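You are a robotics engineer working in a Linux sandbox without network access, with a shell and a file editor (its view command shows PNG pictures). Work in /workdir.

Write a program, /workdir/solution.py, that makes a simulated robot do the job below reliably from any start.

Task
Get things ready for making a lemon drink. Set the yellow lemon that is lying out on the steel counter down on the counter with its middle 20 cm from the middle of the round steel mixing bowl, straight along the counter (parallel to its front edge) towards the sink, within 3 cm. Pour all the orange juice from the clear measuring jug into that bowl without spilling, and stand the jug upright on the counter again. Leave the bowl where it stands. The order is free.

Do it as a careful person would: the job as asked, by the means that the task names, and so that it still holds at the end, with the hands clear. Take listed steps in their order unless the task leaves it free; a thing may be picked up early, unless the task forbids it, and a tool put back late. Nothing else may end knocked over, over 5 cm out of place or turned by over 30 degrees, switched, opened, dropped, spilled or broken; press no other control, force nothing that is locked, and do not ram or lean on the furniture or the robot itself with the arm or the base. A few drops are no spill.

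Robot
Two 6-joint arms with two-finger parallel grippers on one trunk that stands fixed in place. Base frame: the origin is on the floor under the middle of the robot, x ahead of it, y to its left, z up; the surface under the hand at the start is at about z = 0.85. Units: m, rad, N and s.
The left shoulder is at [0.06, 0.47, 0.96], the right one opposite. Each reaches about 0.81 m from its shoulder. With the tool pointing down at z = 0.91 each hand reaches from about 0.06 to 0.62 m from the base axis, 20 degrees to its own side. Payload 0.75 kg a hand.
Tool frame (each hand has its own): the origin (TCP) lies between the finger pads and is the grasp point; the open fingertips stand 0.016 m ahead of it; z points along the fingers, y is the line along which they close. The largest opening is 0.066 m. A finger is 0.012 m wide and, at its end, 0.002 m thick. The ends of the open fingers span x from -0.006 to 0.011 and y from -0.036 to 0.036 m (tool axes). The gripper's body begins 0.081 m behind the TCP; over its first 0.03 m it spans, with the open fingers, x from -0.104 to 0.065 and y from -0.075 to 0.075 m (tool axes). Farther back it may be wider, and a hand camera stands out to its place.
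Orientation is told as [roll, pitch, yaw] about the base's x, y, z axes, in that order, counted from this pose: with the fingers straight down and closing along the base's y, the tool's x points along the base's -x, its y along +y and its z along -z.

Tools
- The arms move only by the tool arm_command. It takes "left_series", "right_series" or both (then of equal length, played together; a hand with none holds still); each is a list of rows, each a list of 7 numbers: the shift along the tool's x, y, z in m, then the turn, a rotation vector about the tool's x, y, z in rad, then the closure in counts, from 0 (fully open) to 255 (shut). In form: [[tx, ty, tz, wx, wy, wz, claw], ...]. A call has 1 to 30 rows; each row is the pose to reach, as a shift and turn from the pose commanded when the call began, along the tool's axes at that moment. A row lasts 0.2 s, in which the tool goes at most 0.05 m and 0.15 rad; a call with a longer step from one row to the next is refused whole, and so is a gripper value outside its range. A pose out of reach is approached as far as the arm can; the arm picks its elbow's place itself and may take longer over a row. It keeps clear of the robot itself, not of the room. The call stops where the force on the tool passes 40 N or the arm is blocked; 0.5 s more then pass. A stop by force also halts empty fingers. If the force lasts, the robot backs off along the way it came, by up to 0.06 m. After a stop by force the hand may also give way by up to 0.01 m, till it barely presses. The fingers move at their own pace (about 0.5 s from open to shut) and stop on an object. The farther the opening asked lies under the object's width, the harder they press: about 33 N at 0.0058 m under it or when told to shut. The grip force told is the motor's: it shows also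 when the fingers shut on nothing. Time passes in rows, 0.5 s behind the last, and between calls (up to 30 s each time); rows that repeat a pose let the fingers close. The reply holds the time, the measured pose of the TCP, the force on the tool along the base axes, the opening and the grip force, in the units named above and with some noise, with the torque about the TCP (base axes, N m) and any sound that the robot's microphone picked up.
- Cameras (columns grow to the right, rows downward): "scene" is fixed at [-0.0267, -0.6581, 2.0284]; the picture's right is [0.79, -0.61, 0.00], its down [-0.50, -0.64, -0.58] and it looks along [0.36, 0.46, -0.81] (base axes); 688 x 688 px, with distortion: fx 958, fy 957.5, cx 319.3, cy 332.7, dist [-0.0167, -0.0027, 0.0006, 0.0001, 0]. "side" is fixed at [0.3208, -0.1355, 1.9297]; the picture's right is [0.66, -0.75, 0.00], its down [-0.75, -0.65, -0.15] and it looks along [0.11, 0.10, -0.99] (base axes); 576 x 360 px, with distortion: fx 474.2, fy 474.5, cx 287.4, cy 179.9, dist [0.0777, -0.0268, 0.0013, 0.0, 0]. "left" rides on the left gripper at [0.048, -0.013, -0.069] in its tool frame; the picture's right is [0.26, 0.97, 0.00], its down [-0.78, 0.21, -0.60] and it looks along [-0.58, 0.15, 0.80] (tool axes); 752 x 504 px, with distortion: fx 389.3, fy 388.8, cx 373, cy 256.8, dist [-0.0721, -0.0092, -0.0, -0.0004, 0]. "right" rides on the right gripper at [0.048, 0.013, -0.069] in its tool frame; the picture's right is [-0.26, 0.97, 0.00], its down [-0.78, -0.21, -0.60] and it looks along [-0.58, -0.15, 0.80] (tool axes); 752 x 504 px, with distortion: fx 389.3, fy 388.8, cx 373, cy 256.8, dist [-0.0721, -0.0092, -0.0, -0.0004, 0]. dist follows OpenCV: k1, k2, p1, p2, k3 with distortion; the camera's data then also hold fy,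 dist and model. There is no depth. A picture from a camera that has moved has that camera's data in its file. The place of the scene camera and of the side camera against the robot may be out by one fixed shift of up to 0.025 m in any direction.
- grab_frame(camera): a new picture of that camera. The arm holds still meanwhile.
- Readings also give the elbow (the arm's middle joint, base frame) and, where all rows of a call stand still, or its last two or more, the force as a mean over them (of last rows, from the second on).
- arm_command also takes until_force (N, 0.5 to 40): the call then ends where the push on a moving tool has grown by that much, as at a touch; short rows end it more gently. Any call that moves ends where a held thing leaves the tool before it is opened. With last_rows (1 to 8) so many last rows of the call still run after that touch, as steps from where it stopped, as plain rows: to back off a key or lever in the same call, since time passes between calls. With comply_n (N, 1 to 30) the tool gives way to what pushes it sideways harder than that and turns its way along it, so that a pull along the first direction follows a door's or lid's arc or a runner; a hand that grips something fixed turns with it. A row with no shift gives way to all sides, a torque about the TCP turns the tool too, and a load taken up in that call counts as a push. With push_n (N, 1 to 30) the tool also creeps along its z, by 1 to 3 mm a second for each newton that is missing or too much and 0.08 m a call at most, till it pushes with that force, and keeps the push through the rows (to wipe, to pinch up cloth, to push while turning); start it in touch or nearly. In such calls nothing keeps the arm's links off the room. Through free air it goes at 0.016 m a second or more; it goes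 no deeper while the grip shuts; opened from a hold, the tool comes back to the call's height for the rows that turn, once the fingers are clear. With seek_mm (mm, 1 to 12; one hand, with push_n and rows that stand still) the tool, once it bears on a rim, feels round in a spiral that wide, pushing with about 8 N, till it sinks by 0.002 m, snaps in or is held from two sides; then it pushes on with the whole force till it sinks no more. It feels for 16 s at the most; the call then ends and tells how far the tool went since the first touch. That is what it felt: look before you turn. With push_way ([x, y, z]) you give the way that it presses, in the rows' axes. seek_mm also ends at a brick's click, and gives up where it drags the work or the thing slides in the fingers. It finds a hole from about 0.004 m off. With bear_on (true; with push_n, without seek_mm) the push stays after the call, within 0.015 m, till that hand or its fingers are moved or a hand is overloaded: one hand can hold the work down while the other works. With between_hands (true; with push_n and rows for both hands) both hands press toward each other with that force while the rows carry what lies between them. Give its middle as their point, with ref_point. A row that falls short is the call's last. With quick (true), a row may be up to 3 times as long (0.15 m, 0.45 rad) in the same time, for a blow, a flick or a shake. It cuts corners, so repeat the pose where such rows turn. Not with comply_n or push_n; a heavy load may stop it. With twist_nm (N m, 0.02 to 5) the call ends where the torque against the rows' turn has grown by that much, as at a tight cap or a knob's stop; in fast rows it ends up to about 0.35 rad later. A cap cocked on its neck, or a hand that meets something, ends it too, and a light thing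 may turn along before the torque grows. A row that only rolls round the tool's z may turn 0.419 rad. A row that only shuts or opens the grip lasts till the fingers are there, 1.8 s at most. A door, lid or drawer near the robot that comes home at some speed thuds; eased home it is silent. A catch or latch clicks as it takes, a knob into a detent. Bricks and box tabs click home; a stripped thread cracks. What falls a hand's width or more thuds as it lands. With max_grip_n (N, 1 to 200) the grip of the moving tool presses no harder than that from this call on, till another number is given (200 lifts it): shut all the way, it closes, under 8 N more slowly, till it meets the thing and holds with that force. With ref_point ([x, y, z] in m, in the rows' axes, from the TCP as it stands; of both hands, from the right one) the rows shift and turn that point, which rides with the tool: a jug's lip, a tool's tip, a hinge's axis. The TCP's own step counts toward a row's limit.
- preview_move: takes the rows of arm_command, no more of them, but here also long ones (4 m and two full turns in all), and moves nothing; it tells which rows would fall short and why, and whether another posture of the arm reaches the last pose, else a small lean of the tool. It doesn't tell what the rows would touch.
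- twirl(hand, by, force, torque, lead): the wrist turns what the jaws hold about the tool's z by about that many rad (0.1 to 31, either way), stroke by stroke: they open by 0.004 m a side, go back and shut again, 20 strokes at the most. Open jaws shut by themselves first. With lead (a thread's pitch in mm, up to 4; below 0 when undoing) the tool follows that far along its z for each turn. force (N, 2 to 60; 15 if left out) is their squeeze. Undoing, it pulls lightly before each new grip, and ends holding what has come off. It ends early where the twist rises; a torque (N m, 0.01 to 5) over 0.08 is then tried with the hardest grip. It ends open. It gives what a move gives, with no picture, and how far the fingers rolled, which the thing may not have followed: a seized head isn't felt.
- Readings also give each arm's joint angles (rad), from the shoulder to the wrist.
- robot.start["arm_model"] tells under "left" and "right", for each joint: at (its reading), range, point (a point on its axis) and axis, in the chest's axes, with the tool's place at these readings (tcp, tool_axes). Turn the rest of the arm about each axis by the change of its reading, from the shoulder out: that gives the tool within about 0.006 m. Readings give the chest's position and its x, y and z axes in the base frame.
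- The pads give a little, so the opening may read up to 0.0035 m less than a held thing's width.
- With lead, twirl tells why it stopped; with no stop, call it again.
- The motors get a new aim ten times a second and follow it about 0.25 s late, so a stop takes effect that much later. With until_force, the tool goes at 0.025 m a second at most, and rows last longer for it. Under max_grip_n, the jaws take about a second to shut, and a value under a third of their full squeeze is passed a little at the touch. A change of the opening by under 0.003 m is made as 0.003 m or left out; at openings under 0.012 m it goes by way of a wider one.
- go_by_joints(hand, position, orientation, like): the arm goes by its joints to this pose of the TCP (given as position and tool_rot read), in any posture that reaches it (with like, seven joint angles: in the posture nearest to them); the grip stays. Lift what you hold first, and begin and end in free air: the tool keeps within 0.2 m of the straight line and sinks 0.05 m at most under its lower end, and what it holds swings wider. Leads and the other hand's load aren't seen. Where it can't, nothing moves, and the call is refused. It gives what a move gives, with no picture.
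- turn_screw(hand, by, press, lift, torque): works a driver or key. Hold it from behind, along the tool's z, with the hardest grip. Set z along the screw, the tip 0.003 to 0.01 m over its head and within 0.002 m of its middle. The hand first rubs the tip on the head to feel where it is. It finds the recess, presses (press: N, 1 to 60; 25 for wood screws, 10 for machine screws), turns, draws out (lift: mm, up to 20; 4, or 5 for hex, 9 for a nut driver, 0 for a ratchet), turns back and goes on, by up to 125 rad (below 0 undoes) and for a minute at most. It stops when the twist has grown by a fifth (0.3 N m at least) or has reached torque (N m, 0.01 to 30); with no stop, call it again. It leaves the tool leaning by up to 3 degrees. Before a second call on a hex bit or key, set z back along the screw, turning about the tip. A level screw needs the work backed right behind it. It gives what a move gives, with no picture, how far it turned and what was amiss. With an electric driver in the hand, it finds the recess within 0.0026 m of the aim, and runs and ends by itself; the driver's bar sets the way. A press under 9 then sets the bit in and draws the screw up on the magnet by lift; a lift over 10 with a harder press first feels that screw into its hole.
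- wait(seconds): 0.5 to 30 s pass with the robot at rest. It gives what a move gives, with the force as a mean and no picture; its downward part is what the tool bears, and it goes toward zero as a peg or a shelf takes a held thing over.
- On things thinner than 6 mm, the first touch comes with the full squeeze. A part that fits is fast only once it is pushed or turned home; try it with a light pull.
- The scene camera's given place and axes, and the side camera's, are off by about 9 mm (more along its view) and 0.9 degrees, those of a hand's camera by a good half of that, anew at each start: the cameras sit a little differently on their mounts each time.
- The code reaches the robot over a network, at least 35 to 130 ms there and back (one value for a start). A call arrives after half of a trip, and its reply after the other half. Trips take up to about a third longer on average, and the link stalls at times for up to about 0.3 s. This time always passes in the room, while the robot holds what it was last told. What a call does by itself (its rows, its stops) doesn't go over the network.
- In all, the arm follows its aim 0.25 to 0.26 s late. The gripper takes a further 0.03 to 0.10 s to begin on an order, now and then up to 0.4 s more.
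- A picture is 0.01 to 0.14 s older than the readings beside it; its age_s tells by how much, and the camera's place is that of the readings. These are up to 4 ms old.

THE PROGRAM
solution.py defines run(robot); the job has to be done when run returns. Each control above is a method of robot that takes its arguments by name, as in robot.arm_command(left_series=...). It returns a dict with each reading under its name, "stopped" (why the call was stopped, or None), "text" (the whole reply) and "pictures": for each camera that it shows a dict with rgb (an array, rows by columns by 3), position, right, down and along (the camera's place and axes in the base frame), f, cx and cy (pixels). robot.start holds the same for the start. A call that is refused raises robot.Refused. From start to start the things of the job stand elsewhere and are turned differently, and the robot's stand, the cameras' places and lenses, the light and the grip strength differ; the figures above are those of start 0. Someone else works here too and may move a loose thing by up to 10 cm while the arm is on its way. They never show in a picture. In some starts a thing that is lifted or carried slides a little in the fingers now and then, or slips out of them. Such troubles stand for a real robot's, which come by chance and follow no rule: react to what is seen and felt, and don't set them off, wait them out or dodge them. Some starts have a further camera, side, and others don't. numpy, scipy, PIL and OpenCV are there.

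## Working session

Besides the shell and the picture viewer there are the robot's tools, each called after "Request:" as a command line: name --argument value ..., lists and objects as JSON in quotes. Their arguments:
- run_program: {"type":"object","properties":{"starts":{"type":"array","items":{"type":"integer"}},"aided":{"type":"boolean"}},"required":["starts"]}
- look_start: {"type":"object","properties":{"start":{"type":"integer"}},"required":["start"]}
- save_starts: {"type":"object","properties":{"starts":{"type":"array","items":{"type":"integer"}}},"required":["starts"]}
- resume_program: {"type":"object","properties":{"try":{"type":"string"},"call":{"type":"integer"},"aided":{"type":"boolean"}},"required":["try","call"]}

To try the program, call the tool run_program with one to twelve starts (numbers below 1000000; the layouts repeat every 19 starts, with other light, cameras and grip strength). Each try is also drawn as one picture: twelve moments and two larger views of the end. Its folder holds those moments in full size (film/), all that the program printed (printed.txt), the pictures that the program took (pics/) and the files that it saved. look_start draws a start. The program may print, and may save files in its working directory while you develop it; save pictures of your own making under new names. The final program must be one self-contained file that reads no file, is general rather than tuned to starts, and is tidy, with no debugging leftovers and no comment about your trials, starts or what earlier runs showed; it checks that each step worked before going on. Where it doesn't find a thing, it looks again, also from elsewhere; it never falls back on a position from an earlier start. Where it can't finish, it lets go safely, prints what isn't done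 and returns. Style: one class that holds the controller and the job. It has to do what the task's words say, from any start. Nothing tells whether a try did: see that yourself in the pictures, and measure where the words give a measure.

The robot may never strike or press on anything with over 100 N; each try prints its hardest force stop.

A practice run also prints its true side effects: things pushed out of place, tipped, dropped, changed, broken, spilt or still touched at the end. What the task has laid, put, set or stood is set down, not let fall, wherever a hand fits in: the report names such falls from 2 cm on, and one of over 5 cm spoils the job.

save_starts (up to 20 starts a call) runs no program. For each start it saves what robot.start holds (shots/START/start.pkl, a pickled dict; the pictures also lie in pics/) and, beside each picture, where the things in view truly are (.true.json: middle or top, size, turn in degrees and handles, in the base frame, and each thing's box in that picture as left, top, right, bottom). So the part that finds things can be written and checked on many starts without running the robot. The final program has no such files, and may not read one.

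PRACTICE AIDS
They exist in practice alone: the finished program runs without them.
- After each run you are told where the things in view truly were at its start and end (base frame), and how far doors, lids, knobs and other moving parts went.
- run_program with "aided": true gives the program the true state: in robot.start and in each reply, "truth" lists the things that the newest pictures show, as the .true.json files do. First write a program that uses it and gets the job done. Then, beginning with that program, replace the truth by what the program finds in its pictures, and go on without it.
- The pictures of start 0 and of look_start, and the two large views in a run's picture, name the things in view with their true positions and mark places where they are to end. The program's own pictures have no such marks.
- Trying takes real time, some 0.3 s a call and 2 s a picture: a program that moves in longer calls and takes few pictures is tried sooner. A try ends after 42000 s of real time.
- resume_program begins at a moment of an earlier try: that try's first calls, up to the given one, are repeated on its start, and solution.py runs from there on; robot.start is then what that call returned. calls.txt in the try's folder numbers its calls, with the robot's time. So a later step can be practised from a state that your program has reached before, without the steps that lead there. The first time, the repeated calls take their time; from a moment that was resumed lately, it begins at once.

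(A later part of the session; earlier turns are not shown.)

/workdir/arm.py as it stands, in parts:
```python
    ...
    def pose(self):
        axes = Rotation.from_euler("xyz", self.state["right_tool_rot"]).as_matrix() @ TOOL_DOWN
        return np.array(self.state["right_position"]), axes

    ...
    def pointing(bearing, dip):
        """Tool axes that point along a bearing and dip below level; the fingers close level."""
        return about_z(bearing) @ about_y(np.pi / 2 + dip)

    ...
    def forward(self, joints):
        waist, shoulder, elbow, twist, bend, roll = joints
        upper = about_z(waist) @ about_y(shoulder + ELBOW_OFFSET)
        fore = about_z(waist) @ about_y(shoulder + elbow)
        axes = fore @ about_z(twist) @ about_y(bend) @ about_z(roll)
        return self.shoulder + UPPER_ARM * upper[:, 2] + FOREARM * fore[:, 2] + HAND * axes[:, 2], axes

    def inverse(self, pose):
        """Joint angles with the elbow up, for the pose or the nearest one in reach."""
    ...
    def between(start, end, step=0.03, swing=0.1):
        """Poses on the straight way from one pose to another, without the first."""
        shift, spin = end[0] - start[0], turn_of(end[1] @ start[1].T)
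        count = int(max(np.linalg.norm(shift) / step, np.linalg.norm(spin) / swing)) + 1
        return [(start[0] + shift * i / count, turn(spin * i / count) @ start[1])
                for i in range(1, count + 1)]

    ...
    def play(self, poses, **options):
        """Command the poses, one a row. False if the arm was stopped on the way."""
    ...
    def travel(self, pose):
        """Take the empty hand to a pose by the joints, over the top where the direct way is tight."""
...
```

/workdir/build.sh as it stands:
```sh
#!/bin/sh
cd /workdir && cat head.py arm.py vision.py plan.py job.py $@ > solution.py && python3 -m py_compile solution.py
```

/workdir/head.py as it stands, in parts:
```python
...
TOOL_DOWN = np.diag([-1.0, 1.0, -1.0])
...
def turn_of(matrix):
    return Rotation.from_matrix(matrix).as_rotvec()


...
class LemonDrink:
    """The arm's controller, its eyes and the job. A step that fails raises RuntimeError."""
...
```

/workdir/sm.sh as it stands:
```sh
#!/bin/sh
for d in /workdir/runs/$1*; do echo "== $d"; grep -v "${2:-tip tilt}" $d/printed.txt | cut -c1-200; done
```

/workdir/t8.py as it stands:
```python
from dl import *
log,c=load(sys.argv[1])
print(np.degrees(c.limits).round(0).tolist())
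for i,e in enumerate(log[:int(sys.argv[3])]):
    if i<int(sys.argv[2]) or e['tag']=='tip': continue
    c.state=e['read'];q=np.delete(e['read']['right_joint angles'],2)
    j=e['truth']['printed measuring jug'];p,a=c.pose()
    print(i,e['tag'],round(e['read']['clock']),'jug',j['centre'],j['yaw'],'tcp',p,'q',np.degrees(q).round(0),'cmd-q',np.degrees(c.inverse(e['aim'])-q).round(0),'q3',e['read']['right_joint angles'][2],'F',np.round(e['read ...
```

```bash
cd /workdir && ./sm.sh 012_start33 | head -52; ./sm.sh 012_start32 | head -18; python3 t8.py 012_start33 0 24 | cut -c1-230
```

```text
== /workdir/runs/012_start33
[4]   track bowl_shape #0 rate 0.42 shift [45, -30, 1] rot [-4.6 -4.6  1.8]
[4] bowl [0.507 0.109 0.85 ] mount [6, 1, -7] 0.55 shifts {'scene': [19, -11, 0], 'side': [17, 2, 0]} ('err', [1, 13])
[11]   jug_in #1 match 0.48 juice 0.50
[11] jug [ 0.436 -0.383  0.849] 123 level 0.028 ('err', [7, 0, 0], 1)
[15]   track filled_jug_shape #2 rate 0.47 shift [-9, -25, -7] rot [-6.6 -0.3  1.3]
[21]   track filled_jug_shape #3 rate 0.37 shift [9, 13, 3] rot [-0.5 -1.8  0.2]
[27]   track filled_jug_shape #4 rate 0.41 shift [-4, 2, 2] rot [-0.1 -0.7 -0.3]
[31]   track filled_jug_shape #5 rate 0.43 shift [2, 1, -1] rot [ 1.  -0.9 -0.2]
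[37]   pre-shut jug [4, 0, 1] 0 handle in read tool [-1, -14, -5]
[39] took jug w 0.0084 dip 32 twist [6.6 0.4 0. ] ('nudged', [5, -2, 0], 0)
[44] FLIPPED [  28.  -18.  146.  142.    3. -151.] [ 28. -31. 120.   4.  33. -16.]
[56]    staged tilt 8 read 1 centre true-read [11, -12, -2] gap (8, 'lipz', 17, 'lip', [-95, -125]) trail [-4, 6, 187] F 16 w 0.0084
[56] tip span 0.576 bowl [0.51  0.112 0.85 ]
[63] FLIPPED [  71.   14.  112.  142.    5. -143.] [71.  3. 89.  2. 30. -5.]
   STOP 64.3 stopped in row 4 (right hand): the force on the tool passed its limit at 42 N (the readings are from after the stop); the commanded pose is now the measured one clock: 64.3 left_position:
[69] stand shift [0, 0, 0] 0
[85]   down printed measuring jug [0.403, -0.37, 0.94] tilt 10 foot 0.85 trail [11, 5, 0]
[90]   free [([0.429, 0.01, 0.879], 105.0, 75), ([0.415, -0.363, 0.922], 98.0, 0)]
pour_juice: the arm was stopped: stopped in row 4 (right hand): the force on the tool passed its limit at 42 N (the readings are from after the stop); the commanded pose is now the measured one
[93] lemon [0.427 0.032 0.879] miss {'scene': [-90, 115]} ('true miss', [-87, 107], 'tilt', 75)
[93] TURN JUG for plan_lemon
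lay_lemon: the jug stands where the arm can't work with it
[101]   jug_in #12 match 0.51 juice 0.56
[101] jug [ 0.423 -0.377  0.848] 99 level 0.028 ('err', [6, -1, -2], 1)
[105]   track filled_jug_shape #13 rate 0.49 shift [12, -10, 19] rot [-5.3 -3.5  2.3]
[112]   track filled_jug_shape #14 rate 0.20 shift [-2, -10, -15] rot [ 0.6  1.9 -0.3]
[118]   track filled_jug_shape #15 rate 0.18 shift [9, 21, 2] rot [-0.1 -0.2  0.1]
[122]   track filled_jug_shape #16 rate 0.36 shift [-7, 11, 3] rot [ 0.5 -0.6 -1.6]
[126]   pre-shut jug [9, 2, 1] -12 handle in read tool [-9, -28, 12]
[127] took jug w 0.0095 dip 32 twist [5.2 3.6 0. ] ('nudged', [11, 5, 1], -11)
[137]    staged tilt 12 read 0 centre true-read [5, 4, 0] gap (39, 'lipz', 167, 'lip', [-91, -89]) trail [-14, 10, -10] F 19 w 0.0095
[137] tip span 0.571 bowl [0.519 0.117 0.85 ]
[184] stand shift [0, 0, 0] 0
[202]   down printed measuring jug [0.428, -0.358, 0.924] tilt 2 foot 0.847 trail [8, 6, -2]
[207]   free [([0.429, 0.01, 0.879], 105.0, 75), ([0.427, -0.362, 0.922], 92.0, 0)]
[211]   jug_in #30 match 0.48 juice 0.01
[211] jug [ 0.433 -0.376  0.848] 93 level 0.0 ('err', [5, -1, -2], 1)
[215] lemon [0.427 0.031 0.879] miss {'scene': [-91, 114]} ('true miss', [-87, 107], 'tilt', 75)
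[215] TURN JUG for plan_lemon
lay_lemon: the jug stands where the arm can't work with it
[221] lemon [0.427 0.031 0.879] miss {'scene': [-90, 115]} ('true miss', [-87, 107], 'tilt', 75)
[221] TURN JUG for plan_lemon
lay_lemon: the jug stands where the arm can't work with it
[227] lemon [0.427 0.031 0.879] miss {'scene': [-90, 115]} ('true miss', [-87, 107], 'tilt', 75)
[227] TURN JUG for plan_lemon
lay_lemon: the jug stands where the arm can't work with it
[233] lemon [0.427 0.031 0.879] miss {'scene': [-90, 115]} ('true miss', [-87, 107], 'tilt', 75)
[233] TURN JUG for plan_lemon
lay_lemon: the jug stands where the arm can't work with it
[240] lemon [0.427 0.031 0.879] miss {'scene': [-90, 115]} ('true miss', [-87, 107], 'tilt', 75)
[240] TURN JUG for plan_lemon
== /workdir/runs/012_start32
[4]   track bowl_shape #0 rate 0.41 shift [-17, -7, 2] rot [0.5 1.4 1.1]
[4] bowl [0.475 0.098 0.85 ] mount [0, 2, 4] 0.54 shifts {'scene': [-12, -17, 0], 'side': [-8, -1, 0]} ('err', [9, -2])
[11]   jug_in #1 match 0.47 juice 0.53
[11] jug [ 0.491 -0.3    0.851] -77 level 0.0285 ('err', [3, -4, 2], -6)
[11] TURN JUG for plan_pour
[17]   track filled_jug_shape #2 rate 0.29 shift [4, 12, 1] rot [ 1.7 -3.3  1.9]
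[24]   track filled_jug_shape #3 rate 0.60 shift [-2, -12, -4] rot [-1.9  2.2  0. ]
[29]   track filled_jug_shape #4 rate 0.43 shift [-2, -2, -3] rot [-0.6  0.9 -0.2]
[33]   track filled_jug_shape #5 rate 0.50 shift [-1, 0, -1] rot [-0.1  2.9 -0.7]
[37]   pre-shut jug [0, 0, 0] 0 handle in read tool [-84, 32, 41]
[38] took jug w 0.004 dip 90 twist [-1.7  3.3  0. ] ('nudged', [-2, -2, 1], 0)
[45]   down printed measuring jug [0.445, -0.33, 0.923] tilt 0 foot 0.85 trail [1, 0, 0]
[50]   free [([0.392, -0.129, 0.878], -69.0, 0), ([0.445, -0.33, 0.922], -74.0, 0)]
[53]   jug_in #10 match 0.48 juice 0.56
[53] jug [ 0.445 -0.321  0.851] -79 level 0.0285 ('err', [4, -4, 1], -5)
[57]   track filled_jug_shape #11 rate 0.40 shift [0, 7, 7] rot [ 1.9 -0.5  1. ]
[64]   track filled_jug_shape #12 rate 0.31 shift [-6, 3, -2] rot [ 1.8 -0.3 -0.4]
[[-175.0, 175.0], [-104.0, 70.0], [2.0, 178.0], [-175.0, 175.0], [-105.0, 126.0], [-175.0, 175.0]]
0 view 4 jug [0.422, -0.371, 0.922] 122.0 tcp [ 0.329 -0.057  1.168] q [58.  5. 70. -3. 69.  5.] cmd-q [-0.  0.  1.  1. -1. -1.] q3 0.0 F [3. 3. 9.]
1 view 11 jug [0.422, -0.371, 0.922] 122.0 tcp [ 0.353 -0.368  1.149] q [ 20. -13.  88.  -1.  96.   8.] cmd-q [-0. -1. -0. -0.  1.  0.] q3 0.0 F [12.  5.  8.]
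2 view 15 jug [0.422, -0.371, 0.922] 122.0 tcp [ 0.296 -0.413  1.056] q [ -3. -43. 133.  23.  63. -43.] cmd-q [ 1.  0. -0. -0. -1.  1.] q3 0.0 F [9. 1. 7.]
3 view 21 jug [0.422, -0.371, 0.922] 122.0 tcp [ 0.303 -0.344  0.994] q [ 21. -45. 156.  30.  17. -41.] cmd-q [ 1.  1.  0. -2. -1.  2.] q3 0.0 F [0. 0. 6.]
4 view 27 jug [0.422, -0.371, 0.922] 122.0 tcp [ 0.348 -0.309  0.964] q [  27.  -25.  152.  118.    3. -127.] cmd-q [ 0.  1.  0. -5. -0.  5.] q3 0.0 F [5. 1. 0.]
5 view 31 jug [0.422, -0.371, 0.922] 122.0 tcp [ 0.361 -0.296  0.951] q [  29.  -19.  150.  163.    5. -171.] cmd-q [ 1.  1. -1.  8.  1. -7.] q3 0.0 F [-11.  -6.  -1.]
6 pre 37 jug [0.426, -0.371, 0.923] 122.0 tcp [ 0.378 -0.289  0.941] q [  29.  -13.  148.  168.   10. -177.] cmd-q [   2.    0.    1. -342.   -0.  345.] q3 0.0 F [8. 6. 1.]
7 shut 39 jug [0.427, -0.373, 0.922] 122.0 tcp [ 0.377 -0.289  0.94 ] q [  29.  -14.  148.  167.    9. -177.] cmd-q [   2.    0.    1. -342.    0.  344.] q3 0.0 F [ 5.  3. -1.]
8 staged 56 jug [0.325, -0.001, 0.93] 159.0 tcp [0.237 0.037 0.951] q [  70.   14.  114.  152.    6. -155.] cmd-q [   1.  -11.  -23. -150.   23.  149.] q3 0.0 F [ -3. -15.   5.]
9 inhand 56 jug [0.325, -0.001, 0.93] 159.0 tcp [0.237 0.037 0.951] q [  70.   14.  114.  152.    6. -155.] cmd-q [   1.  -11.  -23. -150.   23.  149.] q3 0.0 F [ -3. -15.   5.]
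10 down 85 jug [0.403, -0.37, 0.94] 118.0 tcp [ 0.37  -0.291  0.969] q [ 30. -20. 146.  32.   1. -37.] cmd-q [  -1.    3.   -1.  108.    3. -114.] q3 0.0 F [-2. -2. -2.]
11 free 90 jug [0.415, -0.363, 0.922] 98.0 tcp [ 0.31  -0.331  1.021] q [ 26. -44. 149.  11.  21. -19.] cmd-q [ 1.  2. -0.  1. -4. -5.] q3 0.0 F [ 7.  7. -0.]
12 view 101 jug [0.415, -0.363, 0.922] 98.0 tcp [ 0.342 -0.379  1.153] q [ 17. -15.  89.   2.  98.   9.] cmd-q [ 5.  1.  0. -4. -2.  1.] q3 0.0 F [ 2. -0.  7.]
13 view 105 jug [0.415, -0.363, 0.922] 98.0 tcp [ 0.279 -0.354  1.059] q [ 41. -41. 131. -19.  63.  41.] cmd-q [ 2.  1.  1. -4. -3.  1.] q3 0.0 F [7. 4. 8.]
14 view 112 jug [0.415, -0.363, 0.922] 98.0 tcp [ 0.323 -0.287  0.997] q [ 61. -24. 147. -80.  45. 102.] cmd-q [-1.  3.  1. -8. -1.  3.] q3 0.0 F [-3.  4.  6.]
15 view 118 jug [0.417, -0.367, 0.922] 98.0 tcp [ 0.371 -0.293  0.954] q [  48.  -12.  147. -102.   36.  121.] cmd-q [-1.  2. -1. -9.  1.  4.] q3 0.0 F [ 1. -4. -7.]
16 view 122 jug [0.424, -0.361, 0.922] 88.0 tcp [ 0.4   -0.267  0.948] q [  47.   -4.  141. -107.   35.  125.] cmd-q [-1.  3. -1. -7.  1.  3.] q3 0.0 F [-9. -4.  3.]
17 pre 126 jug [0.427, -0.361, 0.923] 86.0 tcp [ 0.413 -0.256  0.941] q [  47.    0.  137. -106.   35.  125.] cmd-q [-0.  2. -1. -8.  1.  3.] q3 0.0 F [ -8. -11.   3.]
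18 shut 127 jug [0.429, -0.358, 0.923] 87.0 tcp [ 0.414 -0.255  0.941] q [  47.    0.  137. -106.   35.  125.] cmd-q [-0.  2. -1. -8.  1.  3.] q3 0.0 F [-8. -6.  1.]
19 staged 137 jug [0.329, 0.027, 1.088] 170.0 tcp [0.244 0.037 1.109] q [ 65.   4.  94.  30.  29. -36.] cmd-q [ 2.  1.  0. -0. -1. -4.] q3 0.0 F [ -7. -15. -10.]
20 inhand 137 jug [0.329, 0.027, 1.088] 170.0 tcp [0.244 0.037 1.109] q [ 65.   4.  94.  30.  29. -36.] cmd-q [ 2.  1.  0. -0. -1. -4.] q3 0.0 F [ -7. -15. -10.]
```

View /workdir/runs/012_start33/film.png

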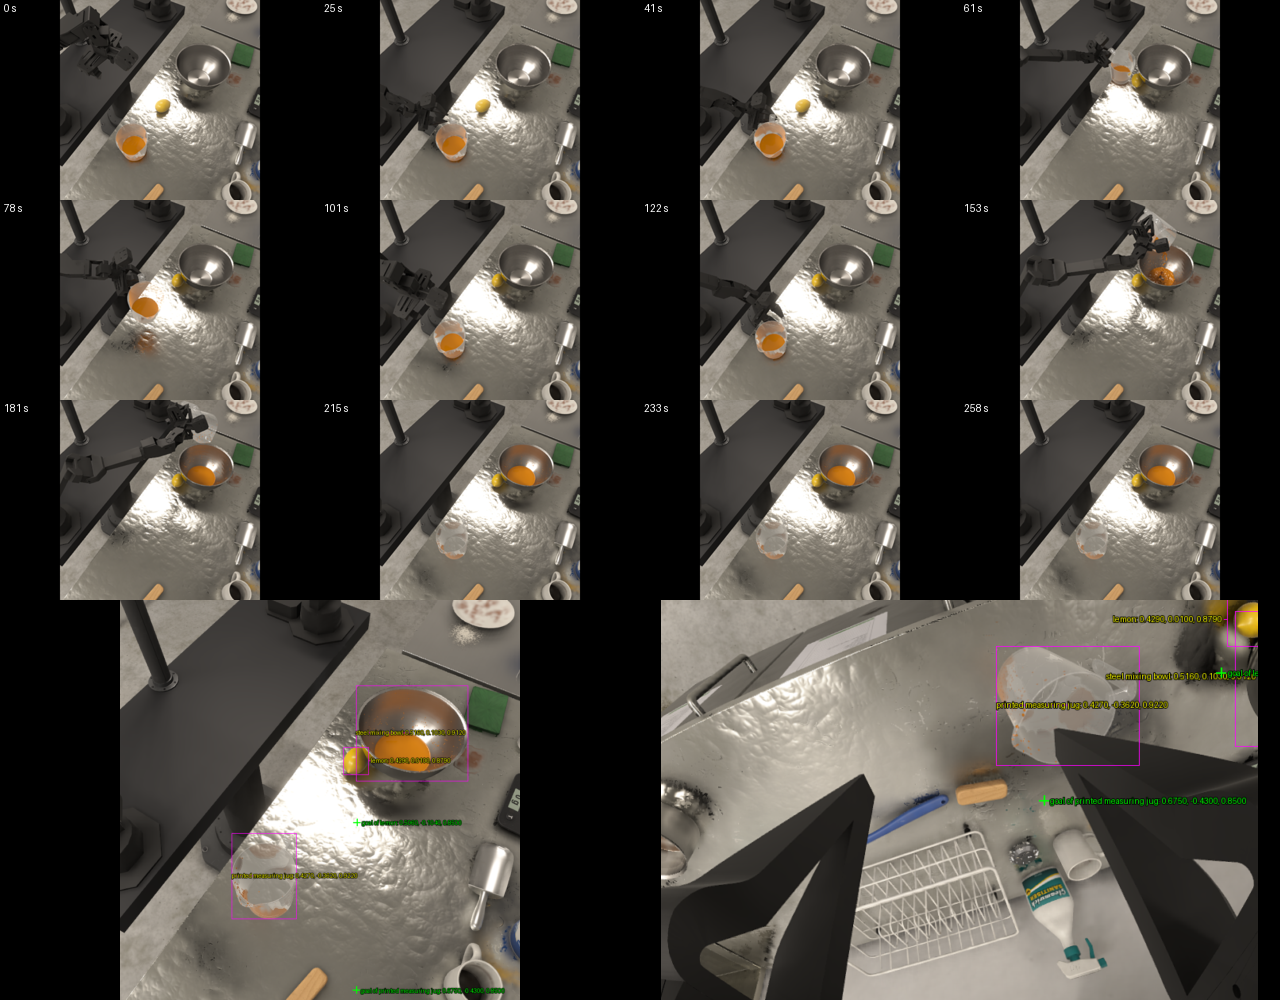

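```bash
cd /workdir; cat > x1.py <<'E'

def run(robot):
    np.set_printoptions(precision=3, suppress=True, linewidth=200)
    c = LemonDrink(robot)
    def rep(tag, text=False):
        p, a = c.pose()
        print(tag, round(c.state['clock'], 1), 'aim-read', np.round((c.aim[0] - p) * 1000), np.degrees(turn_of(c.aim[1] @ a.T)).round(1), 'q', np.degrees(np.delete(c.state['right_joint angles'], 2)).round(), c.state['stopped'])
        if text: print('   TEXT', c.state['text'][:260].replace('\n', ' | '), [k for k in c.state if 'left' not in k])
    def gbj(pose, q):
        c.state = robot.go_by_joints(hand='right', position=pose[0].tolist(), orientation=Rotation.from_matrix(pose[1] @ TOOL_DOWN).as_euler('xyz').tolist(), like=np.insert(q, 2, 0).tolist()); c.aim = pose
    home = (np.array([.4, -.4, 1.25]), c.pointing(0.3, 0.9))
    c.travel(home); rep('home', True)
    far = (home[0] + [.45, 0, .1], home[1])
    c.play(c.between(home, far)); rep('far', True)
    c.play([c.aim] * 2); rep('far hold', True)
    c.play(c.between(far, home)); rep('back', True)
    gbj(home, c.inverse(home)); rep('gbj home', True)
    c.play([c.aim] * 2); rep('hold')
    q = np.radians([20, -25, 110, -121, -30, 112]); pose = c.forward(q)
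    c.travel(pose); rep('at')
    gbj(pose, q); rep('flipped', True)
    gbj(pose, c.inverse(pose)); rep('unflipped', True)
    for eps in (12, 9, 6, 4):
        a = c.forward(np.radians([20, -25, 110, 0, 0, 0]))
        def P(bx): return c.forward(np.array([*np.radians([20, -25, 110]), np.arctan2(eps, bx), np.radians(np.hypot(bx, eps)), -np.arctan2(eps, bx)]))
        gbj(P(25), c.inverse(P(25)))
        c.play([P(b) for b in np.linspace(25, -15, 12)]); rep(f'eps {eps} down')
        c.play([P(b) for b in np.linspace(-15, 25, 12)]); rep(f'eps {eps} up')
E
./build.sh x1.py
```

```text
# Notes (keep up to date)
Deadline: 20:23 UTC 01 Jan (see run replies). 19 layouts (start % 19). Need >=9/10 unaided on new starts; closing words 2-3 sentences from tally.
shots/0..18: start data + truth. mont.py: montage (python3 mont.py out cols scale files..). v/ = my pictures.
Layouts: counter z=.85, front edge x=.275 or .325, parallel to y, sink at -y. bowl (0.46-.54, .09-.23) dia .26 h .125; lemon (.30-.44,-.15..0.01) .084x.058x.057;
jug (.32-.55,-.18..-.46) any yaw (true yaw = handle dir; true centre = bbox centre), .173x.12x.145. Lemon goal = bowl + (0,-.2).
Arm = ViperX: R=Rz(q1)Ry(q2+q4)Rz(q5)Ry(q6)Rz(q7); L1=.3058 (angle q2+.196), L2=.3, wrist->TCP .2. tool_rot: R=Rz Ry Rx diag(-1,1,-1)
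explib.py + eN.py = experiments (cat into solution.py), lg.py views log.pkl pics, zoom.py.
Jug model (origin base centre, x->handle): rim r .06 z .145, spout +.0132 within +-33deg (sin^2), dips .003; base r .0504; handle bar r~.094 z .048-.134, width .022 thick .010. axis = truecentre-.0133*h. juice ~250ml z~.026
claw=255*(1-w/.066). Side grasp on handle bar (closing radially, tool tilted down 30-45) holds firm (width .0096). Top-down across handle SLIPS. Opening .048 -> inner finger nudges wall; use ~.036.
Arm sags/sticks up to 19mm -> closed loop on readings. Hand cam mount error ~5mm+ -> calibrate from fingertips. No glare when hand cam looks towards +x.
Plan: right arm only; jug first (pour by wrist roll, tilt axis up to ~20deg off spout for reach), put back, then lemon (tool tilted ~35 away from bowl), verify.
go_by_joints refuses out-of-reach poses; own joint interpolation as rows in explib.jgo
```

Request:
run_program --starts '[33]' --aided true

```text
start 33: the program ran to its end; ended at 54 s after 21 calls; force stops 0; side effects: none; picture: runs/013_start33/film.png
truly, at the start (base frame, m): lemon middle [0.435, -0.147, 0.878], turned -115.0 degrees; steel counter top top [0.675, -0.43, 0.85], turned -90.0 degrees; printed measuring jug middle [0.422, -0.371, 0.922], turned 122.0 degrees; steel mixing bowl middle [0.506, 0.096, 0.912], turned -90.0 degrees
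truly, at the end (base frame, m): lemon middle [0.435, -0.147, 0.878], turned -115.0 degrees; steel counter top top [0.675, -0.43, 0.85], turned -90.0 degrees; printed measuring jug middle [0.422, -0.371, 0.922], turned 122.0 degrees; steel mixing bowl middle [0.506, 0.096, 0.912], turned -90.0 degrees; nail brush middle [0.594, -0.5, 0.867], turned -102.0 degrees
grasp_force: 0.1 | left_joint angles: [0.002, -0.335, 0.0, 1.585, 0.0, 1. ['stopped', 'text', 'clock', 'right_position', 'right_tool_rot', 'right_ft_force', 'right_wrist_torque', 'right_gripper_width', 'right_grasp_force', 'right_joint angles', 'right_elbow', 'chest position', 'chest axes', 'truth', 'pictures']
hold 13.6 aim-read [1. 0. 6.] [ 0.3 -1.1 -0.1] q [  9. -19.  81.   5.  81.  -8.] None
at 16.1 aim-read [-6. -2.  9.] [ 0.9 -1.5 -0.1] q [ 20. -24. 110.  58.  30. -67.] None
flipped 20.4 aim-read [-1. -0.  9.] [ 0.5 -1.   0.1] q [  20.  -25.  111. -122.  -30.  112.] None
   TEXT clock: 20.4 | left_position: [0.3004, 0.4697, 1.1576] | left_tool_rot: [-0.002, 0.009, 0.002] | left_ft_force: [0.6, -0.9, -0.8] | left_wrist_torque: [0.07, -0.01, 0.03] | left_gripper_width: 0.0661 | left_grasp_force: 0.1 | left_joint angles: [0.0, -0.335, 0.0, 1.585, 0.00 ['stopped', 'text', 'clock', 'right_position', 'right_tool_rot', 'right_ft_force', 'right_wrist_torque', 'right_gripper_width', 'right_grasp_force', 'right_joint angles', 'right_elbow', 'chest position', 'chest axes', 'truth', 'pictures']
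unflipped 24.7 aim-read [ 0. -1.  5.] [ 0.5 -0.4 -0.2] q [ 20. -25. 110.  59.  30. -68.] None
   TEXT clock: 24.7 | left_position: [0.3004, 0.4699, 1.1576] | left_tool_rot: [-0.002, 0.009, 0.002] | left_ft_force: [-0.7, -0.4, -0.2] | left_wrist_torque: [0.01, -0.02, 0.02] | left_gripper_width: 0.0661 | left_grasp_force: 0.2 | left_joint angles: [0.0, -0.335, 0.0, 1.585, 0.0 ['stopped', 'text', 'clock', 'right_position', 'right_tool_rot', 'right_ft_force', 'right_wrist_torque', 'right_gripper_width', 'right_grasp_force', 'right_joint angles', 'right_elbow', 'chest position', 'chest axes', 'truth', 'pictures']
eps 12 down 29.1 aim-read [-3.  1.  6.] [ 0.5 -1.1  0.7] q [  20.  -25.  110.  141.   18. -141.] None
eps 12 up 32.1 aim-read [-1. -1.  3.] [ 0.3 -0.2 -0.1] q [ 20. -25. 110.  25.  27. -26.] None
eps 9 down 36.1 aim-read [-2. -1.  6.] [ 0.4 -0.9  0.4] q [  21.  -25.  110.  151.   17. -151.] None
eps 9 up 39.0 aim-read [-1. -1.  5.] [ 0.1 -0.5 -0.1] q [ 20. -25. 110.  20.  27. -20.] None
eps 6 down 43.0 aim-read [-3. -1.  5.] [ 0.4 -1.   0.1] q [  20.  -25.  110.  157.   16. -158.] None
eps 6 up 46.0 aim-read [-2. -1.  3.] [ 0.1 -0.2  0.2] q [ 20. -25. 110.  13.  25. -13.] None
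eps 4 down 50.2 aim-read [-4. -2.  9.] [ 0.6 -1.3 -0. ] q [  20.  -25.  111.  165.   15. -165.] None
eps 4 up 53.5 aim-read [-1. -1.  8.] [ 0.2 -0.5  0.1] q [ 20. -25. 111.   8.  25.  -8.] None
```

```bash
cd /workdir; ls; cat build.sh; head -40 runs/013_start33/printed.txt | cut -c1-400; cat x1.py
```

```text
__pycache__
a.txt
arm.py
b.txt
build.sh
d1.py
dev.py
dl.py
e1.py
e2.py
e3.py
ed.py
explib.py
fh.py
fing.py
fing2.py
fit0.py
head.py
job.py
lg.py
mont.py
pics
plan.py
plan0.py
plan1.py
runs
shots
sm.sh
solution.py
start0
t1.py
t10.py
t2.py
t3.py
t3b.py
t4.py
t5.py
t6.py
t7.py
t8.py
t9.py
tp.py
tp2.py
tv.py
v
vision.py
x1.py
zoom.py
#!/bin/sh
cd /workdir && cat head.py arm.py vision.py plan.py job.py $@ > solution.py && python3 -m py_compile solution.py
home 3.0 aim-read [-4. -0.  3.] [-0.6 -0.9  0.2] q [  8. -18.  80.   6.  81.  -8.] None
   TEXT clock: 3.0 | left_position: [0.3004, 0.4694, 1.1577] | left_tool_rot: [0.0, 0.009, 0.0] | left_ft_force: [0.5, -0.2, 0.7] | left_wrist_torque: [0.07, -0.01, -0.01] | left_gripper_width: 0.0661 | left_grasp_force: 0.1 | left_joint angles: [0.002, -0.335, 0.0, 1.585, 0.0, 1.9 ['stopped', 'text', 'clock', 'right_position', 'right_tool_rot', 'right_ft_force', 'right_wrist_torque', 'right_gripp
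far 4.8 aim-read [302.  -0.  68.] [-0.4 -0.2 -0.3] q [  5.  25.  15.   8. 103.  -8.] None
   TEXT clock: 4.8 | left_position: [0.3004, 0.4694, 1.1577] | left_tool_rot: [0.0, 0.009, 0.0] | left_ft_force: [0.5, -1.3, 0.1] | left_wrist_torque: [0.1, 0.0, 0.03] | left_gripper_width: 0.0661 | left_grasp_force: 0.0 | left_joint angles: [0.002, -0.335, 0.0, 1.585, 0.0, 1.902,  ['stopped', 'text', 'clock', 'right_position', 'right_tool_rot', 'right_ft_force', 'right_wrist_torque', 'right_gripp
far hold 5.8 aim-read [302.  -0.  68.] [-0.4 -0.2 -0.3] q [  5.  25.  14.   8. 103.  -8.] None
   TEXT clock: 5.8 | left_position: [0.3004, 0.4694, 1.1577] | left_tool_rot: [0.0, 0.009, 0.0] | left_ft_force: [1.0, -0.3, 0.4] | left_mean force: [0.21, 0.04, 0.21] | left_wrist_torque: [0.04, 0.0, 0.02] | left_gripper_width: 0.0661 | left_grasp_force: 0.1 | left_joint angles: [0. ['stopped', 'text', 'clock', 'right_position', 'right_tool_rot', 'right_ft_force', 'right_mean force', 'right_wrist
back 9.6 aim-read [241.   0.  54.] [-0.7 -0.  -0.5] q [123. -55. 110. -47. 125.  77.] None
   TEXT clock: 9.6 | left_position: [0.3004, 0.4694, 1.1577] | left_tool_rot: [0.0, 0.009, 0.0] | left_ft_force: [-0.3, 0.0, -0.2] | left_wrist_torque: [0.07, 0.03, 0.04] | left_gripper_width: 0.0661 | left_grasp_force: 0.0 | left_joint angles: [0.002, -0.335, 0.0, 1.585, 0.0, 1.90 ['stopped', 'text', 'clock', 'right_position', 'right_tool_rot', 'right_ft_force', 'right_wrist_torque', 'right_gripp
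gbj home 12.6 aim-read [2. 0. 6.] [ 0.4 -1.1 -0.1] q [  9. -19.  81.   5.  81.  -8.] None
   TEXT clock: 12.6 | left_position: [0.3004, 0.4694, 1.1576] | left_tool_rot: [0.0, 0.009, 0.0] | left_ft_force: [-0.2, -0.6, -0.1] | left_wrist_torque: [0.02, 0.03, 0.04] | left_gripper_width: 0.0661 | left_grasp_force: 0.1 | left_joint angles: [0.002, -0.335, 0.0, 1.585, 0.0, 1. ['stopped', 'text', 'clock', 'right_position', 'right_tool_rot', 'right_ft_force', 'right_wrist_torque', 'right_gripp
hold 13.6 aim-read [1. 0. 6.] [ 0.3 -1.1 -0.1] q [  9. -19.  81.   5.  81.  -8.] None
at 16.1 aim-read [-6. -2.  9.] [ 0.9 -1.5 -0.1] q [ 20. -24. 110.  58.  30. -67.] None
flipped 20.4 aim-read [-1. -0.  9.] [ 0.5 -1.   0.1] q [  20.  -25.  111. -122.  -30.  112.] None
   TEXT clock: 20.4 | left_position: [0.3004, 0.4697, 1.1576] | left_tool_rot: [-0.002, 0.009, 0.002] | left_ft_force: [0.6, -0.9, -0.8] | left_wrist_torque: [0.07, -0.01, 0.03] | left_gripper_width: 0.0661 | left_grasp_force: 0.1 | left_joint angles: [0.0, -0.335, 0.0, 1.585, 0.00 ['stopped', 'text', 'clock', 'right_position', 'right_tool_rot', 'right_ft_force', 'right_wrist_torque', 'right_gripp
unflipped 24.7 aim-read [ 0. -1.  5.] [ 0.5 -0.4 -0.2] q [ 20. -25. 110.  59.  30. -68.] None
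   TEXT clock: 24.7 | left_position: [0.3004, 0.4699, 1.1576] | left_tool_rot: [-0.002, 0.009, 0.002] | left_ft_force: [-0.7, -0.4, -0.2] | left_wrist_torque: [0.01, -0.02, 0.02] | left_gripper_width: 0.0661 | left_grasp_force: 0.2 | left_joint angles: [0.0, -0.335, 0.0, 1.585, 0.0 ['stopped', 'text', 'clock', 'right_position', 'right_tool_rot', 'right_ft_force', 'right_wrist_torque', 'right_gripp
eps 12 down 29.1 aim-read [-3.  1.  6.] [ 0.5 -1.1  0.7] q [  20.  -25.  110.  141.   18. -141.] None
eps 12 up 32.1 aim-read [-1. -1.  3.] [ 0.3 -0.2 -0.1] q [ 20. -25. 110.  25.  27. -26.] None
eps 9 down 36.1 aim-read [-2. -1.  6.] [ 0.4 -0.9  0.4] q [  21.  -25.  110.  151.   17. -151.] None
eps 9 up 39.0 aim-read [-1. -1.  5.] [ 0.1 -0.5 -0.1] q [ 20. -25. 110.  20.  27. -20.] None
eps 6 down 43.0 aim-read [-3. -1.  5.] [ 0.4 -1.   0.1] q [  20.  -25.  110.  157.   16. -158.] None
eps 6 up 46.0 aim-read [-2. -1.  3.] [ 0.1 -0.2  0.2] q [ 20. -25. 110.  13.  25. -13.] None
eps 4 down 50.2 aim-read [-4. -2.  9.] [ 0.6 -1.3 -0. ] q [  20.  -25.  111.  165.   15. -165.] None
eps 4 up 53.5 aim-read [-1. -1.  8.] [ 0.2 -0.5  0.1] q [ 20. -25. 111.   8.  25.  -8.] None

def run(robot):
    np.set_printoptions(precision=3, suppress=True, linewidth=200)
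    c = LemonDrink(robot)
    def rep(tag, text=False):
        p, a = c.pose()
        print(tag, round(c.state['clock'], 1), 'aim-read', np.round((c.aim[0] - p) * 1000), np.degrees(turn_of(c.aim[1] @ a.T)).round(1), 'q', np.degrees(np.delete(c.state['right_joint angles'], 2)).round(), c.state['stopped'])
        if text: print('   TEXT', c.state['text'][:260].replace('\n', ' | '), [k for k in c.state if 'left' not in k])
    def gbj(pose, q):
        c.state = robot.go_by_joints(hand='right', position=pose[0].tolist(), orientation=Rotation.from_matrix(pose[1] @ TOOL_DOWN).as_euler('xyz').tolist(), like=np.insert(q, 2, 0).tolist()); c.aim = pose
    home = (np.array([.4, -.4, 1.25]), c.pointing(0.3, 0.9))
    c.travel(home); rep('home', True)
    far = (home[0] + [.45, 0, .1], home[1])
    c.play(c.between(home, far)); rep('far', True)
    c.play([c.aim] * 2); rep('far hold', True)
    c.play(c.between(far, home)); rep('back', True)
    gbj(home, c.inverse(home)); rep('gbj home', True)
    c.play([c.aim] * 2); rep('hold')
    q = np.radians([20, -25, 110, -121, -30, 112]); pose = c.forward(q)
    c.travel(pose); rep('at')
    gbj(pose, q); rep('flipped', True)
    gbj(pose, c.inverse(pose)); rep('unflipped', True)
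    for eps in (12, 9, 6, 4):
        a = c.forward(np.radians([20, -25, 110, 0, 0, 0]))
        def P(bx): return c.forward(np.array([*np.radians([20, -25, 110]), np.arctan2(eps, bx), np.radians(np.hypot(bx, eps)), -np.arctan2(eps, bx)]))
        gbj(P(25), c.inverse(P(25)))
        c.play([P(b) for b in np.linspace(25, -15, 12)]); rep(f'eps {eps} down')
        c.play([P(b) for b in np.linspace(-15, 25, 12)]); rep(f'eps {eps} up')
```

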